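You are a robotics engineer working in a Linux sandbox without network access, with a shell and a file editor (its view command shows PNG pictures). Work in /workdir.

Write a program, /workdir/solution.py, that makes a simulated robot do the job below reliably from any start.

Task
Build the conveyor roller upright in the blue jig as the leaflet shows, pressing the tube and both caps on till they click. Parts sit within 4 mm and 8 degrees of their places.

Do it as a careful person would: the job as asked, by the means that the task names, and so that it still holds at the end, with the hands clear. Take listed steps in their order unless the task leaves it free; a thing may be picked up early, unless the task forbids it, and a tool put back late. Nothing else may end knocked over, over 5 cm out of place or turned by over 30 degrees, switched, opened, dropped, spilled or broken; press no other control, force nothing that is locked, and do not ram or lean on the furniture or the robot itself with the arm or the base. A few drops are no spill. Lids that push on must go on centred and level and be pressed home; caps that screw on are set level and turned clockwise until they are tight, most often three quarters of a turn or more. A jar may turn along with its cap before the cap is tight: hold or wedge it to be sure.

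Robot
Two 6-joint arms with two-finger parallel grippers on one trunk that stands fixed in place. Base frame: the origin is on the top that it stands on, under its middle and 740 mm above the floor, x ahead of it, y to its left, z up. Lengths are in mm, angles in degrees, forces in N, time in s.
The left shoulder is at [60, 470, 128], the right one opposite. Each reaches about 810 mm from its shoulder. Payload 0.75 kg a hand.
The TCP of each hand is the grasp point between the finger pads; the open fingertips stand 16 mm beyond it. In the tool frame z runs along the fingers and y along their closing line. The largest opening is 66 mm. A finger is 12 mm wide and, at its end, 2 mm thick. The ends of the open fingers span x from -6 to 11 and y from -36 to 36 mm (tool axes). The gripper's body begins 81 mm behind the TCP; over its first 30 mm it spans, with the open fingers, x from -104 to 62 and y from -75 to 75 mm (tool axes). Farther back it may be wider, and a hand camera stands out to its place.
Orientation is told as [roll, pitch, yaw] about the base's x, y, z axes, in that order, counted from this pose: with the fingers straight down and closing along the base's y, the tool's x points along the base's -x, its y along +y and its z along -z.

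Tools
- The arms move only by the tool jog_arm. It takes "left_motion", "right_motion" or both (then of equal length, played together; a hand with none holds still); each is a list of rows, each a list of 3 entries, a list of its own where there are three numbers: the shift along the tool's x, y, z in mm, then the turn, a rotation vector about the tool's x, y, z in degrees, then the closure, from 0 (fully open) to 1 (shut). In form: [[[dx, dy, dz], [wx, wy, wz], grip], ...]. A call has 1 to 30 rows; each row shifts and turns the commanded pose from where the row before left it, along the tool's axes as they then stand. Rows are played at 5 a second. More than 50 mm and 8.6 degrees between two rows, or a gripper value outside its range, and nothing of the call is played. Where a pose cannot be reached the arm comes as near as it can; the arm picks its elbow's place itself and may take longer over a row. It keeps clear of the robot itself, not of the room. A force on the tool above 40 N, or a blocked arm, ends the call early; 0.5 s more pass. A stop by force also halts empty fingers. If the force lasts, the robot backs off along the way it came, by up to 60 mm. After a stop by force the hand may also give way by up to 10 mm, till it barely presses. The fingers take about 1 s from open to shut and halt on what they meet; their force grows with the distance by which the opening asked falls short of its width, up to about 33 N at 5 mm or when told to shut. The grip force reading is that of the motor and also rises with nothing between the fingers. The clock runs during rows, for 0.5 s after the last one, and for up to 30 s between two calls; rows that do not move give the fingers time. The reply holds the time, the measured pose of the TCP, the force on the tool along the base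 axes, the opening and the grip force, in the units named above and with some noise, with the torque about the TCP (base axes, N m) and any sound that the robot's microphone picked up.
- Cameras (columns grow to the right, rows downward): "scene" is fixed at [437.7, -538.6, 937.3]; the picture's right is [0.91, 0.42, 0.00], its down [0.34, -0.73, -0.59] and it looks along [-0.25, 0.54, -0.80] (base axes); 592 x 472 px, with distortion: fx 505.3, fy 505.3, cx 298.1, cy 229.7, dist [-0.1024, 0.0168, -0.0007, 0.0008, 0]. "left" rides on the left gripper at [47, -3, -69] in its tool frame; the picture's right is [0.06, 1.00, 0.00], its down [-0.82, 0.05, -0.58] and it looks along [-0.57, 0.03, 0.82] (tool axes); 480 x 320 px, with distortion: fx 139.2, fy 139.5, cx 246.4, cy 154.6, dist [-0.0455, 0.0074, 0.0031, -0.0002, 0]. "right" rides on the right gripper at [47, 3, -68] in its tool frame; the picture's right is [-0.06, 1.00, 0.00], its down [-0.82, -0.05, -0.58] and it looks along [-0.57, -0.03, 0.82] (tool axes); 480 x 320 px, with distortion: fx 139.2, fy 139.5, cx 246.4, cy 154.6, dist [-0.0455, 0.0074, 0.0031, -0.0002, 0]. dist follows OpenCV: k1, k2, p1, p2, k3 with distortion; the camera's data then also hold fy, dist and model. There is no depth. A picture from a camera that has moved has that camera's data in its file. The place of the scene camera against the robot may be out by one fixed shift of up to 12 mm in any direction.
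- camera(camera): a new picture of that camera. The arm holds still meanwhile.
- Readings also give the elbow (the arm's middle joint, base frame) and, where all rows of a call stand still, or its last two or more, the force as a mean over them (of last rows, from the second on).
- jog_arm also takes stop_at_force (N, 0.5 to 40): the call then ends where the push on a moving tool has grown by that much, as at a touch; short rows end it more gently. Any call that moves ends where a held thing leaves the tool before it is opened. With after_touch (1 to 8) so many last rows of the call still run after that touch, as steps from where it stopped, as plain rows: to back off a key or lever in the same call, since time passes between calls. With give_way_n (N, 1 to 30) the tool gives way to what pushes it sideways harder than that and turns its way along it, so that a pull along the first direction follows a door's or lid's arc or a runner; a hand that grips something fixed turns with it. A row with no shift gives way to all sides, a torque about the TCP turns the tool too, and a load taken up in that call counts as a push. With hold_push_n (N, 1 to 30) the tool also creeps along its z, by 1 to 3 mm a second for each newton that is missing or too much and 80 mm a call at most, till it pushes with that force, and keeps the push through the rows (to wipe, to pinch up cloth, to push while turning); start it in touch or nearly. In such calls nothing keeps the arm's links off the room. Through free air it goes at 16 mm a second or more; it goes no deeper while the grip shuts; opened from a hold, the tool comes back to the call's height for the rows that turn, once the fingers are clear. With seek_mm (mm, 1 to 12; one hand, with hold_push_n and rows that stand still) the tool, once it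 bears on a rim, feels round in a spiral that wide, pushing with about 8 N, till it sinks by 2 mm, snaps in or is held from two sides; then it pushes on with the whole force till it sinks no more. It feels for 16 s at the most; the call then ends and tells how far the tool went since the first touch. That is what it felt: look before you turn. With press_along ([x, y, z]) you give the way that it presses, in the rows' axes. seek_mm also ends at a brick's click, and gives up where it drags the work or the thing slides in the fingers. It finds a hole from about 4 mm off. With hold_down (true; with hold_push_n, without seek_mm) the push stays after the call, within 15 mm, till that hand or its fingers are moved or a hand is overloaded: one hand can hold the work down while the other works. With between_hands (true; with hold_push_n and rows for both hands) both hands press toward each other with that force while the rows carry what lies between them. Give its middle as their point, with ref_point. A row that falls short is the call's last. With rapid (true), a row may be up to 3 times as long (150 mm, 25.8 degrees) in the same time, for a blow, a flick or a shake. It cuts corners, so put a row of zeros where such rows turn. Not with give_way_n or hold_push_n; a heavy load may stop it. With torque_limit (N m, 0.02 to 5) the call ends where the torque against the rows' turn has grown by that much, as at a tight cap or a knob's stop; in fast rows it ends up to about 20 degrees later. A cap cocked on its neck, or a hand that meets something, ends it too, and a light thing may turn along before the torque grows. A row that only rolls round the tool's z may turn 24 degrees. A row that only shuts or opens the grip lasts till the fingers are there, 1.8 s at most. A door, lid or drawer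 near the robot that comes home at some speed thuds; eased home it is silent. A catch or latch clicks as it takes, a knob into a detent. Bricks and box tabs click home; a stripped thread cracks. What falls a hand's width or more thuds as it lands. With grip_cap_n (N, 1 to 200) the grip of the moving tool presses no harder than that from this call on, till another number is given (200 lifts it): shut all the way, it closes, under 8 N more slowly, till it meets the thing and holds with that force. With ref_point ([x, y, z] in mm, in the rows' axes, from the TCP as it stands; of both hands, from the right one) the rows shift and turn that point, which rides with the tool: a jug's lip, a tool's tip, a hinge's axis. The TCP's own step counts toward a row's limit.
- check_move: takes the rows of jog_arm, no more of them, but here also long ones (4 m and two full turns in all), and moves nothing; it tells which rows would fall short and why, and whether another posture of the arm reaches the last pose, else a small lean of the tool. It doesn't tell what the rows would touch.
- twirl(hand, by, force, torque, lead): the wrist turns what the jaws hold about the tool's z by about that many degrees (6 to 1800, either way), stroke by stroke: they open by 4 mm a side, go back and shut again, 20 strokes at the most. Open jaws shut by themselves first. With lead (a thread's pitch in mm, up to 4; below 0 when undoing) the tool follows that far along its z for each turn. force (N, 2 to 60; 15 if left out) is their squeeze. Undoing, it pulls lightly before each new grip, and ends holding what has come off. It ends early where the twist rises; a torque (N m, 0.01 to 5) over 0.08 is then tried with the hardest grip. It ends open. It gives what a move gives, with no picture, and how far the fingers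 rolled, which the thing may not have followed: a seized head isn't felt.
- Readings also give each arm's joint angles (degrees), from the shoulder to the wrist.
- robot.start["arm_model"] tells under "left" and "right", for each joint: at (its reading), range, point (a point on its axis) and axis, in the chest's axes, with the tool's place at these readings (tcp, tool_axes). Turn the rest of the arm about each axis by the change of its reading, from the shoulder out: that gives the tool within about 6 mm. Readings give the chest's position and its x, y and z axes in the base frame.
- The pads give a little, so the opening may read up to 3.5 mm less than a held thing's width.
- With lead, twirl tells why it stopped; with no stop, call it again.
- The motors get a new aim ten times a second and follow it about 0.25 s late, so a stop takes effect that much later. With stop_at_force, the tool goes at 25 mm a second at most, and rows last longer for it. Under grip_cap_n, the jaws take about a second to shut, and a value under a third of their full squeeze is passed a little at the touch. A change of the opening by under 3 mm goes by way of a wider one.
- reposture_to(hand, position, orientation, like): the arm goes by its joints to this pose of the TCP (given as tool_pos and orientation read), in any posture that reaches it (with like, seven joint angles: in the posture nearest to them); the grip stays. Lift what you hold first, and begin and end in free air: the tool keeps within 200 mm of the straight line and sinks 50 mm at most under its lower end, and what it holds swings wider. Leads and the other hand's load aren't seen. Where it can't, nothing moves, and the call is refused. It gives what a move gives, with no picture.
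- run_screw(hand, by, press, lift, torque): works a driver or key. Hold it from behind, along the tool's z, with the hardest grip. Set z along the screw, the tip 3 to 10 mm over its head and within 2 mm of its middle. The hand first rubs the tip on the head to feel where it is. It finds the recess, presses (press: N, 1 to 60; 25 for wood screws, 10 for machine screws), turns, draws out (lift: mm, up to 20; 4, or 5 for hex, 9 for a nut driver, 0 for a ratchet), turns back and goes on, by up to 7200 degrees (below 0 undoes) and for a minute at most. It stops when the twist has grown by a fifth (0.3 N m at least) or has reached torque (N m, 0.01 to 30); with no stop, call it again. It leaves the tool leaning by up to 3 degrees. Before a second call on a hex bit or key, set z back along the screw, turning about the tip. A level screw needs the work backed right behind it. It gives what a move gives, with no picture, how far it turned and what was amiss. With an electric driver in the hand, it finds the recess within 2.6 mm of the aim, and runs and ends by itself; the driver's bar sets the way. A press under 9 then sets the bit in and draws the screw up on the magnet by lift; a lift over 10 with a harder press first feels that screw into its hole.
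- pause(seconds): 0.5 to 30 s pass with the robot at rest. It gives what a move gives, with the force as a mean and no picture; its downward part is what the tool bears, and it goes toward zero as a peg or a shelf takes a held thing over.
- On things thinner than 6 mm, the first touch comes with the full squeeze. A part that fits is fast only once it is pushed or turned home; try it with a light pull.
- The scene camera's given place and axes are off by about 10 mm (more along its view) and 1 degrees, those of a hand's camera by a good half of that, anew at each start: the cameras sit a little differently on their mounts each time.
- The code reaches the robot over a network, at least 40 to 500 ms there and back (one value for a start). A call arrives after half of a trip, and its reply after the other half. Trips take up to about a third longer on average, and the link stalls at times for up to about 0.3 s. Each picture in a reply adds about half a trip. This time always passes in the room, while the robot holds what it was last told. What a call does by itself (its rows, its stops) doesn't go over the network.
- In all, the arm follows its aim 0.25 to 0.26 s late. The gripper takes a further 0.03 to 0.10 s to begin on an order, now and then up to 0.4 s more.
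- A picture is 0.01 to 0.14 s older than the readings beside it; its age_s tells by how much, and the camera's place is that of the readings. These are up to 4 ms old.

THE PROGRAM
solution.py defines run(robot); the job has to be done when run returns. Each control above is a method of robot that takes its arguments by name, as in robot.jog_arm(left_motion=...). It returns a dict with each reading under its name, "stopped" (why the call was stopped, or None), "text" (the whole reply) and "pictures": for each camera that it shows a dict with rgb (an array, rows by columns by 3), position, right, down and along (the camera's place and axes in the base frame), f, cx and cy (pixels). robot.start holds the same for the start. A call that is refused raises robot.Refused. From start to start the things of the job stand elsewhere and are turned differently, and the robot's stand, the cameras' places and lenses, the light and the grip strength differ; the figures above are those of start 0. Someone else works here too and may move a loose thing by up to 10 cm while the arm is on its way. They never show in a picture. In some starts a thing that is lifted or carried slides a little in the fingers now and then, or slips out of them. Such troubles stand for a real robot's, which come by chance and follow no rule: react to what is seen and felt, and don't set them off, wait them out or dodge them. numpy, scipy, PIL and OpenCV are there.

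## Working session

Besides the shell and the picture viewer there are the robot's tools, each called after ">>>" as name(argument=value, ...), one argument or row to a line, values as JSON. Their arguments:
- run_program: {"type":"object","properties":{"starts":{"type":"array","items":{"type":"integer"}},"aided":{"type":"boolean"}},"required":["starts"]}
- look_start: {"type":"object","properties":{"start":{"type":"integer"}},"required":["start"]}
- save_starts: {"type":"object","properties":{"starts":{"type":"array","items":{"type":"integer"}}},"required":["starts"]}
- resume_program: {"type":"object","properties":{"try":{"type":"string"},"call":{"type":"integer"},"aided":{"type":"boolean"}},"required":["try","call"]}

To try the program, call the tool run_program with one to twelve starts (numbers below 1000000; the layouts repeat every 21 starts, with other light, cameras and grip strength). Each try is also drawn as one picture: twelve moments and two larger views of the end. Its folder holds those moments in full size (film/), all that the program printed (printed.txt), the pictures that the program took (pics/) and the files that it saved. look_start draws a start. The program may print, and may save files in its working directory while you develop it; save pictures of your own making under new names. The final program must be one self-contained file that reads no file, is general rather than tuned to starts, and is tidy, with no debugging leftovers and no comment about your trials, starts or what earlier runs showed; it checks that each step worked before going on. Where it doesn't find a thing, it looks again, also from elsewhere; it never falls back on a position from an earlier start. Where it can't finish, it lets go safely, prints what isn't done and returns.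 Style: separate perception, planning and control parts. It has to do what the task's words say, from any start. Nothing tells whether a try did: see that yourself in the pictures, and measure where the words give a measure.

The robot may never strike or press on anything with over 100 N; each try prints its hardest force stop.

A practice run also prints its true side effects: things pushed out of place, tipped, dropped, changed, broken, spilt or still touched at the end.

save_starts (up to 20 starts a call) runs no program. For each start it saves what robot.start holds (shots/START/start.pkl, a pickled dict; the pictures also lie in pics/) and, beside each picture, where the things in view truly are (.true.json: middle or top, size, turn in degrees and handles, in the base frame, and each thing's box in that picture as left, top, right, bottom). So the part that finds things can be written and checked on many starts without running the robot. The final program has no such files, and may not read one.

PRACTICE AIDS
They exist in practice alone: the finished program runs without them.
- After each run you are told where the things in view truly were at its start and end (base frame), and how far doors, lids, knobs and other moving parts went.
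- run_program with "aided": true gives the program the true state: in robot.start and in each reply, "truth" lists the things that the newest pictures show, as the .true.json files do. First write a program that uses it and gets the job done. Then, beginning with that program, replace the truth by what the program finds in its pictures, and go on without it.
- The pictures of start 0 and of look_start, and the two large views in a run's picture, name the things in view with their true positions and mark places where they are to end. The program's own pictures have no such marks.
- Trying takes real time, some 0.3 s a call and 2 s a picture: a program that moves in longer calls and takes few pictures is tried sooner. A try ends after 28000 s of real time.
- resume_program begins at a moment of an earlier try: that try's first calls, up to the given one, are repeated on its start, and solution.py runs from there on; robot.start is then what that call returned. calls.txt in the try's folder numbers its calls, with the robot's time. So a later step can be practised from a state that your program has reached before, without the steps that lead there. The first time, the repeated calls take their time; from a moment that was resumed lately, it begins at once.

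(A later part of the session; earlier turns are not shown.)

```bash
cd /workdir/runs; for s in 12 3; do echo "#### $s"; awk '/DROP/{f=1} f' 022_start$s/debug.txt | grep -v '^      ' | cut -c1-230 | head -42; done
```

```text
#### 12
   !!DROP at [413.5 417.8 181.7  -5.7  27.1]
   !! jog_arm call 104 t 148.8 stopped None heard thud
   grip 66 -> 66.0 0.0
PRINT Trying again: dropped on purpose.
   grip 66.0 -> 66.0 0.0
== search pulley left real 151 truth ([463.0, 244.0, 24.0], 84)
== fetch pulley left real 169 truth ([463.0, 244.0, 24.0], 84)
  plan ('left', 0.8, array([445.3, 259.2,  51.1, -45. ,  10. ]), None, 0) pose [444.3 260.2   0. ] [0. 0. 1.]
   grip 66.0 -> 66.0 0.0
  pic28 target False d [-2.2  1.1  6.2] yaw -0.0 dskew [-0.8 -0.6  0.1] own [] sup [39] [207] skew [-3.8  2.   1.1] base [462.5 250.    0. ]
  pic28 target False d [ 3.6 -1.3 -0.8] yaw -5.7 dskew [ 0.2  0.6 -0.2] own [] sup [36] [193] skew [-3.8  2.   1.1] base [433.7 250.8  25. ]
  pic28 target True d [ 3.  -3.   5.1] yaw 10.7 dskew [0.  1.  0.3] own [] sup [51] [192] skew [-3.8  3.1  1.3] base [437.3 237.1  30.5]
  pic28 target True d [ 1.8 -2.5 -0.8] yaw 5.4 dskew [0.2 0.7 0.1] own [] sup [53] [158] skew [-3.7  2.7  1.2] base [440.6 235.4  23. ]
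  pic28 target True d [ 4.5 -5.6 -0.1] yaw -8.1 dskew [ 0.3  1.6 -0.3] own [] sup [62] [178] skew [-3.5  3.6  0.7] base [443.7 233.2  22. ]
  pic28 target True d [ 0.9 -4.3  2. ] yaw -12.0 dskew [-0.4  0.8 -0.3] own [] sup [46] [181] skew [-4.3  2.8  0.7] base [441.4 231.9  25.9]
  pic28 target False d [ 6.8 -1.2  3. ] yaw 4.2 dskew [0.8 1.4 0.1] own [] sup [36] [226] skew [-3.8  2.   1.1] base [451.5 230.7  25. ]
  pic28 target False d [ 3.9 -0.3  2.2] yaw -5.0 dskew [ 0.3  1.  -0.1] own [] sup [37] [227] skew [-3.8  2.   1.1] base [458.8 229.5  25. ]
  pic28 target True d [ 1.9 -1.9  3.6] yaw 20.1 dskew [0.1 0.9 0.6] own [] sup [42] [222] skew [-3.7  3.   1.6] base [474.5 229.3  29.8]
  pic28 target False d [ 3.2 -3.8 -1.7] yaw -2.0 dskew [-0.1  0.8 -0.1] own [] sup [41] [221] skew [-3.8  2.   1.1] base [472.8 228.8  25. ]
  pic28 target True d [ 1.9 -2.8  3.7] yaw 2.1 dskew [-0.1  0.8  0. ] own [] sup [45] [221] skew [-3.9  2.9  1.1] base [479.2 232.9  28.6]
  pic28 target False d [ 3.  -3.3  3.8] yaw -4.5 dskew [-0.1  0.9 -0.1] own [] sup [41] [220] skew [-3.8  2.   1.1] base [479.9 241.   25. ]
  pic28 target False d [ 8.  -3.  -1.3] yaw -2.2 dskew [ 0.6  1.4 -0.1] own [] sup [39] [222] skew [-3.8  2.   1.1] base [480.5 246.1  25. ]
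  pic28 target False d [ 4.3 -5.7  3. ] yaw 7.5 dskew [-0.5  1.3  0.2] own [] sup [39] [222] skew [-3.8  2.   1.1] base [479.2 251.2  25. ]
  pic28 target True d [ 2.8 -5.2 -2.5] yaw 13.3 dskew [-0.5  1.   0.4] own [] sup [48] [226] skew [-4.3  3.   1.4] base [481.  255.7  21. ]
  pic28 target True d [ 0.2 -4.9  2.3] yaw -6.3 dskew [-0.5  1.  -0.2] own [] sup [49] [179] skew [-4.3  3.   0.9] base [478.7 255.6  28.8]
  pic28 target True d [ 5.9 -3.7  1.2] yaw 5.0 dskew [0.8 1.5 0.1] own [] sup [52] [156] skew [-3.   3.5  1.1] base [474.8 268.   28.4]
  pic28 target True d [ 5.2 -1.2  1.2] yaw 0.6 dskew [ 0.9  1.  -0. ] own [] sup [48] [192] skew [-3.  3.  1.] base [472.7 271.3  27.4]
  pic28 target True d [ 5.9 -3.6  5.9] yaw -13.0 dskew [ 0.1  1.7 -0.4] own [] sup [47] [155] skew [-3.7  3.7  0.6] base [474.7 269.2  30.1]
  pic28 target False d [4.1 2.1 1.8] yaw 2.9 dskew [1.  0.4 0.1] own [] sup [36] [196] skew [-3.8  2.   1.1] base [458.3 273.8  25. ]
  pic28 target True d [ 4.5 -5.8  1.9] yaw 9.6 dskew [-0.2  1.7  0.2] own [] sup [45] [191] skew [-4.   3.8  1.3] base [453.  267.   26.4]
  pic28 target True d [ 3.2 -3.6  4.2] yaw 6.1 dskew [-0.   1.4  0.2] own [] sup [47] [193] skew [-3.9  3.4  1.2] base [447.2 268.   27.9]
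  pic28 target False d [ 4.2 -6.8  2.4] yaw -7.1 dskew [-0.4  2.  -0.2] own [] sup [41] [192] skew [-3.8  2.   1.1] base [441.2 273.8  25. ]
  pic28 target False d [ 4.4 -6.1  3.7] yaw -8.3 dskew [-0.3  1.8 -0.3] own [] sup [41] [190] skew [-3.8  2.   1.1] base [436.3 265.7  25. ]
  pic28 target False d [ 4.8 -2.9  3.6] yaw 0.2 dskew [ 0.2  1.2 -0. ] own [] sup [34] [189] skew [-3.8  2.   1.1] base [434.  258.5  25. ]
  pic28 target True d [ 1.7 -1.3  0.2] yaw -0.1 dskew [ 0.1  0.5 -0. ] own [] sup [63] [184] skew [-3.7  2.5  1. ] base [445.5 231.9  22.1]
  pic28 target True d [ 1.7 -1.4 -0. ] yaw -0.2 dskew [ 0.1  0.6 -0. ] own [] sup [64] [195] skew [-3.7  2.5  1. ] base [445.5 231.9  22.1]
== fetch pulley left real 186 truth ([463.0, 244.0, 24.0], 84)
  plan None pose [445.5 231.9  22.1] [0.8 0.6 0.1]
PRINT Trying again: the pulley can't be reached.
   grip 66.0 -> 66.0 0.0
== search pulley left real 196 truth ([463.0, 244.0, 24.0], 84)
== fetch pulley left real 198 truth ([463.0, 244.0, 24.0], 84)
#### 3
   !!DROP at [ 115.1 -178.2  176.6 -291.1  -16.6]
   !! jog_arm call 90 t 119.2 stopped None heard thud
   grip 66 -> 66.0 0.1
PRINT Trying again: dropped on purpose.
   grip 66.0 -> 66.0 0.1
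== search pulley right real 128 truth ([89.0, -249.0, 24.0], 84)
== fetch pulley right real 131 truth ([89.0, -249.0, 24.0], 84)
  plan ('right', 1.2, array([  82.5, -246.9,   51.1,   90. ,   10. ]), None, 0) pose [  82.5 -248.3    0. ] [0. 0. 1.]
   grip 66.0 -> 66.0 0.1
  pic21 target False d [ 1.9  0.5 -5. ] yaw 0.0 dskew [-0.2  1.3  0. ] own [] sup [33] [197] skew [ 0.5 -0.1  3. ] base [  83.8 -256.2    0. ]
  pic21 target False d [-1.   0.1  0.9] yaw -3.7 dskew [ 0.4  0.  -0.1] own [] sup [34] [155] skew [ 0.5 -0.1  3. ] base [  64.5 -245.    25. ]
  pic21 target False d [-3.2 -0.5 -4.6] yaw 1.7 dskew [ 1.  -0.3 -0. ] own [] sup [37] [199] skew [ 0.5 -0.1  3. ] base [  64.8 -245.    25. ]
  pic21 target False d [0.1 3.6 1.6] yaw -3.1 dskew [-0.1  0.7 -0.1] own [] sup [33] [154] skew [ 0.5 -0.1  3. ] base [  57.6 -275.2   25. ]
  pic21 target False d [2.6 3.1 1.9] yaw 16.7 dskew [-0.6  0.9  0.5] own [] sup [37] [196] skew [ 0.5 -0.1  3. ] base [  63.7 -273.8   25. ]
  pic21 target True d [-0.2  1.4  1.2] yaw 6.7 dskew [0.1 0.2 0.2] own [] sup [50] [191] skew [0.6 0.1 3.2] base [  78.3 -269.7   26.6]
  pic21 target True d [-2.1  1.4  1.3] yaw -7.7 dskew [ 0.4  0.2 -0.2] own [] sup [47] [191] skew [0.9 0.1 2.7] base [  79.  -269.8   26.6]
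  pic21 target False d [ 0.2  0.7 -0.2] yaw -2.3 dskew [-0.1  0.2 -0.1] own [] sup [29] [194] skew [ 0.5 -0.1  3. ] base [  85. -278.   25.]
  pic21 target False d [3.6 2.7 3.9] yaw -8.2 dskew [-0.9  0.4 -0.1] own [] sup [25] [192] skew [ 0.5 -0.1  3. ] base [  91.4 -277.2   25. ]
  pic21 target False d [-4.   0.4  1.6] yaw -1.6 dskew [ 0.7 -0.1 -0.2] own [] sup [34] [193] skew [ 0.5 -0.1  3. ] base [  92.8 -276.2   25. ]
  pic21 target False d [2.7 3.6 1.9] yaw 9.2 dskew [-0.5  0.7  0.3] own [] sup [33] [190] skew [ 0.5 -0.1  3. ] base [ 103.8 -268.8   25. ]
  pic21 target False d [-4.8  6.1  2.9] yaw 2.4 dskew [ 0.8  1.1 -0.1] own [] sup [40] [196] skew [ 0.5 -0.1  3. ] base [ 102.4 -269.    25. ]
  pic21 target False d [-2.1 -0.7  5.2] yaw -5.9 dskew [ 0.3 -0.2 -0.2] own [] sup [37] [153] skew [ 0.5 -0.1  3. ] base [ 107.2 -258.5   25. ]
  pic21 target False d [-2.   0.4 -3. ] yaw 1.7 dskew [0.4 0.1 0. ] own [] sup [35] [172] skew [ 0.5 -0.1  3. ] base [ 109.2 -245.    25. ]
  pic21 target False d [-4.  -0.2 -0.7] yaw -14.7 dskew [ 0.9 -0.1 -0.5] own [] sup [39] [178] skew [ 0.5 -0.1  3. ] base [ 111.  -237.8   25. ]
  pic21 target False d [ 1.5  2.2 -2.6] yaw 3.7 dskew [-0.2  0.5  0.2] own [] sup [32] [223] skew [ 0.5 -0.1  3. ] base [ 109.9 -239.8   25. ]
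  pic21 target True d [ 0.5  3.1 -2.6] yaw 18.0 dskew [0.3 0.5 0.5] own [] sup [44] [222] skew [0.8 0.4 3.5] base [  98.5 -228.9   21. ]
  pic21 target True d [ 0.   1.5 -2.2] yaw 8.5 dskew [ 0.3 -0.1  0.2] own [] sup [75] [217] skew [ 0.8 -0.2  3.2] base [  95.9 -227.2   20.3]
  pic21 target True d [-0.7  1.3 -2.3] yaw -5.9 dskew [ 0.3 -0.2 -0.2] own [] sup [74] [218] skew [ 0.8 -0.3  2.8] base [  95.7 -227.    20.3]
  pic21 target True d [-1.2  4.3 -6.8] yaw -21.3 dskew [ 0.2  1.  -0.6] own [] sup [50] [221] skew [0.6 0.9 2.4] base [  97.2 -224.3   18.4]
  pic21 target False d [-2.3  3.6  0.3] yaw -6.2 dskew [ 0.4  0.6 -0.2] own [] sup [31] [222] skew [ 0.5 -0.1  3. ] base [  81.5 -227.8   25. ]
  pic21 target False d [-3.4  1.9 -0.8] yaw -12.5 dskew [ 0.6  0.3 -0.4] own [] sup [33] [221] skew [ 0.5 -0.1  3. ] base [  75.5 -231.6   25. ]
  pic21 target False d [-0.1  4.   2.9] yaw 22.1 dskew [0.  0.6 0.6] own [] sup [41] [221] skew [ 0.5 -0.1  3. ] base [  68.7 -238.7   25. ]
  pic21 target False d [1.2 2.9 2.9] yaw 4.5 dskew [-0.3  0.5  0.2] own [] sup [40] [194] skew [ 0.5 -0.1  3. ] base [  62.6 -246.    25. ]
  pic21 target False d [-0.6  0.8 -0.6] yaw -0.5 dskew [ 0.1  0.2 -0. ] own [] sup [29] [194] skew [ 0.5 -0.1  3. ] base [  67.8 -235.3   25. ]
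  pic21 target False d [-0.3  3.  -0.2] yaw 0.0 dskew [ 0.6 -0.3 -0. ] own [] sup [34] [135] skew [ 0.5 -0.1  3. ] base [  87.5 -250.    46. ]
  pic21 target True d [-0.4 -0.1 -0.1] yaw 0.3 dskew [ 0.1 -0.   0. ] own [] sup [74] [217] skew [ 0.6 -0.1  3. ] base [  95.4 -227.2   20.1]
== fetch pulley right real 145 truth ([89.0, -249.0, 24.0], 84)
  plan ('right', 96.2, array([  80.6, -265.5,   34.2,   68.9,   15. ]), None, 0) pose [  95.4 -227.2   20.1] [-0.4 -0.9  0.1]
   grip 66.0 -> 66.0 0.0
  pic22 target False d [  3.4   9.6 -10.4] yaw 0.0 dskew [ 0.9  1.2 -0.1] own [] sup [37] [215] skew [ 0.6 -0.1  3. ] base [  90. -250.    0.]
  pic22 target False d [1.1 5.4 3.8] yaw 6.6 dskew [0.2 1.1 0.2] own [] sup [33] [195] skew [ 0.6 -0.1  3. ] base [  59.5 -256.2   25. ]
  pic22 target False d [3.9 3.5 5.9] yaw 12.3 dskew [-0.3  1.   0.4] own [] sup [36] [188] skew [ 0.6 -0.1  3. ] base [  57.8 -263.5   25. ]
```

```bash
cd /workdir/runs; for s in 4; do echo "#### $s"; awk '/DROP/{f=1} f' 022_start$s/debug.txt | grep -v 'target' | cut -c1-200 | head -75; done
```

```text
#### 4
   !!DROP at [341.7 338.5 137.9 -32.4  26.3]
   grip 66 -> 66.1 0.1
PRINT Trying again: dropped on purpose.
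      relax t147.4 c90 p [341.  339.4 142. ] err [ 0.  -0.3  0.1] [-0.1  0.  -0. ] F [ 0.6 -0.7 -0.5] w 66.1
   grip 66.0 -> 66.1 0.1
      rise t150.7 c92 p [340.1 339.2 243.9] err [-0.9 -0.2  0.9] [-0.2 -0.3  0.3] F [ 0.9  0.2 -3.8] w 66.1
== search pulley left real 144 truth ([437.0, 269.0, 23.0], 180)
== fetch pulley left real 146 truth ([437.0, 269.0, 23.0], 180)
  plan ('left', 0.3, array([442.6, 266. ,  50. , -30. ,   0. ]), None, 0) pose [440.  267.5   0. ] [0. 0. 1.]
   grip 66.0 -> 66.1 0.1
      follow t156.5 c95 p [441.4 265.4 125.7] err [-1.2 -0.6 -4.3] [0.2 0.2 0.2] F [-6.2  3.9 -2.2] w 66.1
      follow t157.5 c96 p [444.  264.7 125.3] err [ 1.4 -1.3  0.3] [-0.2 -0.1  0.1] F [ 3.6 -2.   2.5] w 66.1
== fetch pulley left real 160 truth ([437.0, 269.0, 23.0], 180)
  plan ('left', 41.6, array([444.6, 265.8,   8.8,   0. , -35. ]), array([380., 360.,   0.]), 90) pose [437.  265.8  45. ] [-0.  0. -1.]
   grip 66.0 -> 66.1 0.1
      follow t177.3 c99 p [445.7 266.7  82.7] err [ 1.1  0.9 -1.1] [-0.1  0.1 -0. ] F [-10.2   3.9  -1.5] w 66.1
 - grasp None
      grasp t187.4 c101 p [444.6 267.5  56.3] err [-0.4  0.3 -1. ] [ 0.1  0.4 -0. ] F [ 2.2 -0.8  2.3] w 66.1
      lower t189.1 c103 p [444.5 267.   47.7] err [-0.6 -0.3 -0.2] [-0.2 -0.2  0. ] F [2.4 0.  2.3] w 66.1
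      lower t190.2 c104 p [444.4 268.4  37.8] err [-0.7  1.1 -1.7] [ 0.3  0.3 -0.1] F [-7.5  4.1  0.9] w 66.1
      lower t191.4 c105 p [446.2 267.3  32.1] err [1.1 0.  1. ] [ 0.1 -0.4  0. ] F [ 1.6 -0.1  3.3] w 66.1
      lower t192.4 c106 p [444.7 266.9  23.2] err [-0.4 -0.4  0.5] [-0.  -0.1  0.1] F [ 1.4 -0.9  2.9] w 66.1
      lower t193.6 c107 p [444.8 266.7  19. ] err [-0.3 -0.6  4.7] [-0.7 -0.1 -0.4] F [-4.3  2.7  9.3] w 65.8
PRINT Trying again: the fingers can't get down to the pulley.
      relax t194.6 c108 p [444.9 266.8  19.1] err [0.1 0.1 0.1] [0. 0. 0.] F [-5.3  2.4 -0.1] w 65.8
   grip 66.0 -> 66.1 0.1
      rise t198.3 c110 p [445.4 267.  156.4] err [ 0.4  0.3 -2.8] [0.2 0.2 0. ] F [ 0.9  0.  -3.2] w 66.1
== fetch pulley left real 196 truth ([437.0, 269.0, 23.0], 180)
  plan ('left', 43.3, array([444. , 271. ,  14.3,  30. , -35. ]), array([380., 360.,   0.]), 90) pose [437.4 267.2  50.5] [-0.  0. -1.]
   grip 66.0 -> 66.1 0.1
      follow t207.9 c112 p [444.9 270.9 128.3] err [ 0.9 -0.1 -1.7] [ 0.3  0.2 -0.1] F [ 9.8 -2.9 -0.3] w 66.1
      follow t209.3 c113 p [443.8 270.4  86.4] err [-0.2 -0.6 -2.9] [0.3 0.3 0. ] F [2.2 0.1 2.5] w 66.1
== fetch pulley left real 218 truth ([437.0, 269.0, 23.0], 180)
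  plan ('left', 0.3, array([441. , 264.4,  61.4, -30. ,   0. ]), None, 0) pose [438.4 265.9  11.4] [ 0. -0.  1.]
   grip 66.0 -> 66.1 0.1
      follow t220.6 c116 p [442.8 271.1 129.9] err [-0.3  0.3 -0.1] [ 0.2 -0.2  0. ] F [ 0.6  0.3 -4. ] w 66.1
      follow t225.7 c117 p [439.5 263.7 137. ] err [-1.5 -0.7  0.6] [-0.2  0.3 -0.3] F [ 8.6 -4.3  1.5] w 66.1
== fetch pulley left real 237 truth ([437.0, 269.0, 23.0], 180)
  plan ('left', 45.7, array([443.3, 269.2,   8.9,  30. , -35. ]), array([380., 360.,   0.]), 90) pose [436.7 265.4  45.1] [-0.  0. -1.]
   grip 66.0 -> 66.1 0.1
      follow t246.2 c120 p [443.7 269.4 128.8] err [ 0.4  0.2 -1.2] [ 0.3 -0.2  0.1] F [ 4.5 -2.2  1.9] w 66.1
      follow t247.6 c121 p [442.6 268.9  84.4] err [-0.7 -0.3  0.5] [ 0.   0.3 -0.1] F [ 1.5 -0.4  2.9] w 66.1
== fetch pulley left real 260 truth ([437.0, 269.0, 23.0], 180)
  plan ('left', 0.3, array([441.8, 264.4,  61.5, -30. ,   0. ]), None, 0) pose [439.2 265.9  11.5] [ 0. -0.  1.]
   grip 66.0 -> 66.1 0.1
      follow t257.5 c124 p [442.4 269.8 127.9] err [ 0.3  0.3 -2.1] [-0.1 -0.1  0. ] F [-0.3 -0.8 -3.1] w 66.1
      follow t262.6 c125 p [441.3 264.  136.6] err [-0.5 -0.4  0.1] [-0.   0.3 -0.2] F [ 8.  -3.6  0.5] w 66.1
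== fetch pulley left real 277 truth ([437.0, 269.0, 23.0], 180)
  plan ('left', 45.7, array([444.9, 265.5,   8.7,   0. , -35. ]), array([380., 360.,   0.]), 90) pose [437.3 265.5  44.8] [-0.  0. -1.]
   grip 66.0 -> 66.1 0.2
      follow t279.0 c128 p [445.7 265.   86.1] err [ 0.8 -0.5  2.4] [-0.2 -0.4  0.1] F [-10.7   3.6  -1.4] w 66.1
 - grasp None
      grasp t288.8 c130 p [444.6 267.3  56. ] err [-0.5 -0.1 -1.4] [ 0.   0.1 -0.1] F [ 2.  -1.5  2.4] w 66.1
      lower t290.6 c132 p [445.2 267.5  46.7] err [-0.2  0.1 -1. ] [-0.   0.2  0. ] F [ 1.5 -1.1  3.5] w 66.1
      lower t291.6 c133 p [445.5 267.2  39. ] err [ 0.1 -0.2 -0.3] [-0.   0.1  0. ] F [ 2.1 -0.9  3.5] w 66.1
      lower t292.6 c134 p [445.  267.7  31. ] err [-0.4  0.3  0. ] [ 0.1  0.1 -0. ] F [ 2.9 -1.7  2.4] w 66.1
      lower t293.7 c135 p [445.3 267.4  22.8] err [-0.1  0.   0.2] [ 0.2 -0.   0.2] F [ 1.4 -0.1  1.5] w 66.1
      lower t294.7 c136 p [446.  267.4  19.3] err [0.6 0.  5. ] [-0.3 -0.1 -0.3] F [ 3.1  0.9 10.5] w 65.8
PRINT Trying again: the fingers can't get down to the pulley.
      relax t295.7 c137 p [446.1 267.5  19.4] err [0.1 0.1 0.1] [-0.1 -0.  -0.1] F [4.9 0.2 3.4] w 65.8
   grip 66.0 -> 65.8 0.1
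      rise t299.2 c139 p [446.9 267.8 152.1] err [ 0.8  0.3 -2.3] [0.2 0.2 0.1] F [-1.  -0.6 -3.9] w 66.1
== fetch pulley left real 313 truth ([437.0, 269.0, 23.0], 180)
  plan ('left', 44.7, array([444. , 271.2,  14.4,  30. , -35. ]), array([380., 360.,   0.]), 90) pose [437.4 267.4  50.6] [-0. -0. -1.]
   grip 66.0 -> 66.1 0.0
      follow t309.9 c141 p [443.9 272.3 127.5] err [-0.1  1.1 -2.5] [0.5 0.  0. ] F [ 9.4 -2.7  0.1] w 66.1
      follow t311.3 c142 p [443.7 271.7  90. ] err [-0.3  0.5  0.6] [-0.2 -0.  -0.2] F [2.  0.5 2. ] w 66.1
== fetch pulley left real 335 truth ([437.0, 269.0, 23.0], 180)
  plan ('left', 0.3, array([441.5, 264.7,  61.2, -30. ,   0. ]), None, 0) pose [438.9 266.2  11.2] [ 0. -0.  1.]
   grip 66.0 -> 66.1 0.2
      follow t323.3 c145 p [443.8 272.2 130.2] err [0.8 0.2 0.2] [ 0.1 -0.1 -0. ] F [-1.   0.6 -4.2] w 66.1
      follow t328.3 c146 p [440.7 264.  138.3] err [-0.8 -0.7  2.1] [-0.2  0.1  0.1] F [ 8.6 -4.5  1. ] w 66.1
== fetch pulley left real 356 truth ([437.0, 269.0, 23.0], 180)
  plan ('left', 46.7, array([ 434.9,  257.6,    8.8, -105. ,  -35. ]), array([380., 360.,   0.]), 90) pose [436.9 264.9  45. ] [-0.  0. -1.]
   grip 66.0 -> 66.1 0.0
```

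```bash
cd /workdir/runs; ls | tr '\n' ' '; echo; grep -l -E 'SLIP|left the tool' */debug.txt */printed.txt 2>/dev/null; for f in $(grep -l 'SLIP' */debug.txt); do echo "## $f"; grep -B4 -A6 SLIP $f | cut -c1-190; done | head -120
```

```text
003_start1 004_start1 005_start1 006_start1 006_start4 007_start1 008_start0 008_start1 008_start10 008_start11 008_start2 008_start3 008_start4 008_start5 008_start6 008_start7 008_start8 008_start9 009_start12 009_start13 009_start14 009_start15 009_start16 009_start17 009_start18 009_start19 009_start20 010_start0 010_start1 011_start0 011_start1 012_start0 012_start1 012_start13 012_start2 013_start10 013_start11 013_start12 013_start14 013_start2 013_start3 013_start4 013_start5 013_start6 013_start7 013_start8 013_start9 014_start2 015_start9 016_start2 017_start9 018_start2 019_start2 020_start9 021_start11 021_start12 021_start2 021_start6 021_start7 021_start8 022_start10 022_start12 022_start3 022_start4 
012_start2/debug.txt
013_start14/debug.txt
013_start5/debug.txt
## 013_start14/debug.txt
  pic35 target True d [-0.1  0.  -0.2] yaw -0.0 dskew [-0.1  0.1 -0. ] own [] sup [80] [222] skew [1.  1.8 2.4] base [ 23.2 218.6   2.6]
      relax t233.2 c193 p [ 23.6 217.7  37.2] err [ 0.2  0.5 -1. ] [ 0.1  0.1 -0. ] F [-0.8  2.1 -4.2] w 65.9
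   grip 0 -> 34.1 19.8
      lift t235.3 c195 p [ 23.9 216.5  46.3] err [ 0.3 -1.7  0.7] [-0.1 -0.1  0.1] F [-0.5  0.2 -6. ] w 34.9 foot [ 24.  217.5  11.7]
   !!SLIP at [23.1, 213.8, 61.6] [354.2, -470.4, 328.0]
   !! jog_arm call 196 t 236.5 stopped stopped in row 3 (left hand): the held thing left the tool; the commanded pose is now the measured one heard None
PRINT Trying again: the yellow cap left the fingers.
      relax t239.7 c199 p [ 23.3 214.   60.4] err [-0.2  0.1  0. ] [-0.   0.1 -0.1] F [-0.6  2.1 -0.3] w 0.0
   grip 66.0 -> 65.9 0.1
      rise t244.1 c201 p [ 22.3 214.8 242.5] err [-1.   1.1 -0.5] [ 0.2  0.1 -0.3] F [ 1.4  3.2 -5. ] w 65.9
== fetch yellow cap left real 358 truth ([31.0, 225.0, 14.0], 0)
## 013_start5/debug.txt
      lift t242.8 c212 p [  38.1 -150.2   79.7] err [ 0.3 -0.2  2.3] [-0.2 -0.   0.1] F [ 0.7 -0.4 -4.8] w 34.3 foot [  38.1 -151.    44. ]
  pic37 load True (array([-0.1,  0. ,  1.1, -0.1, -0.6,  0. ]), 73, 209) H [11.5  0.2 34.8] slant 19.6 truth ([35.0, -153.0, 61.0], 0)
== deliver yellow cap left real 369 truth ([35.0, -153.0, 61.0], 0)
      follow t244.8 c214 p [  38.4 -150.2  127.5] err [ 0.3  0.  -2.5] [ 0.3 -0.   0.2] F [ 0.1 15.7 -3.3] w 35.0 foot [  38.3 -151.5   90.8]
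   !!SLIP at [65.3, -133.3, 137.9] [347.2, -471.3, 338.9]
   !! jog_arm call 215 t 246.0 stopped stopped in row 3 (left hand): the held thing left the tool; the commanded pose is now the measured one heard None
PRINT Trying again: the yellow cap left the fingers.
      relax t249.1 c218 p [  64.2 -133.3  133.1] err [0.4 0.6 0. ] [ 0.2 -0.1  0. ] F [ 0.   7.8 -3.9] w 0.0
   grip 66.0 -> 66.0 0.1
      rise t253.1 c220 p [  63.5 -133.1  209.5] err [-0.8  0.3  0.9] [ 0.   0.2 -0.3] F [-0.7 12.9 -4.5] w 66.0
== search yellow cap left real 378 truth ([52.0, -139.0, 14.0], 0)
```

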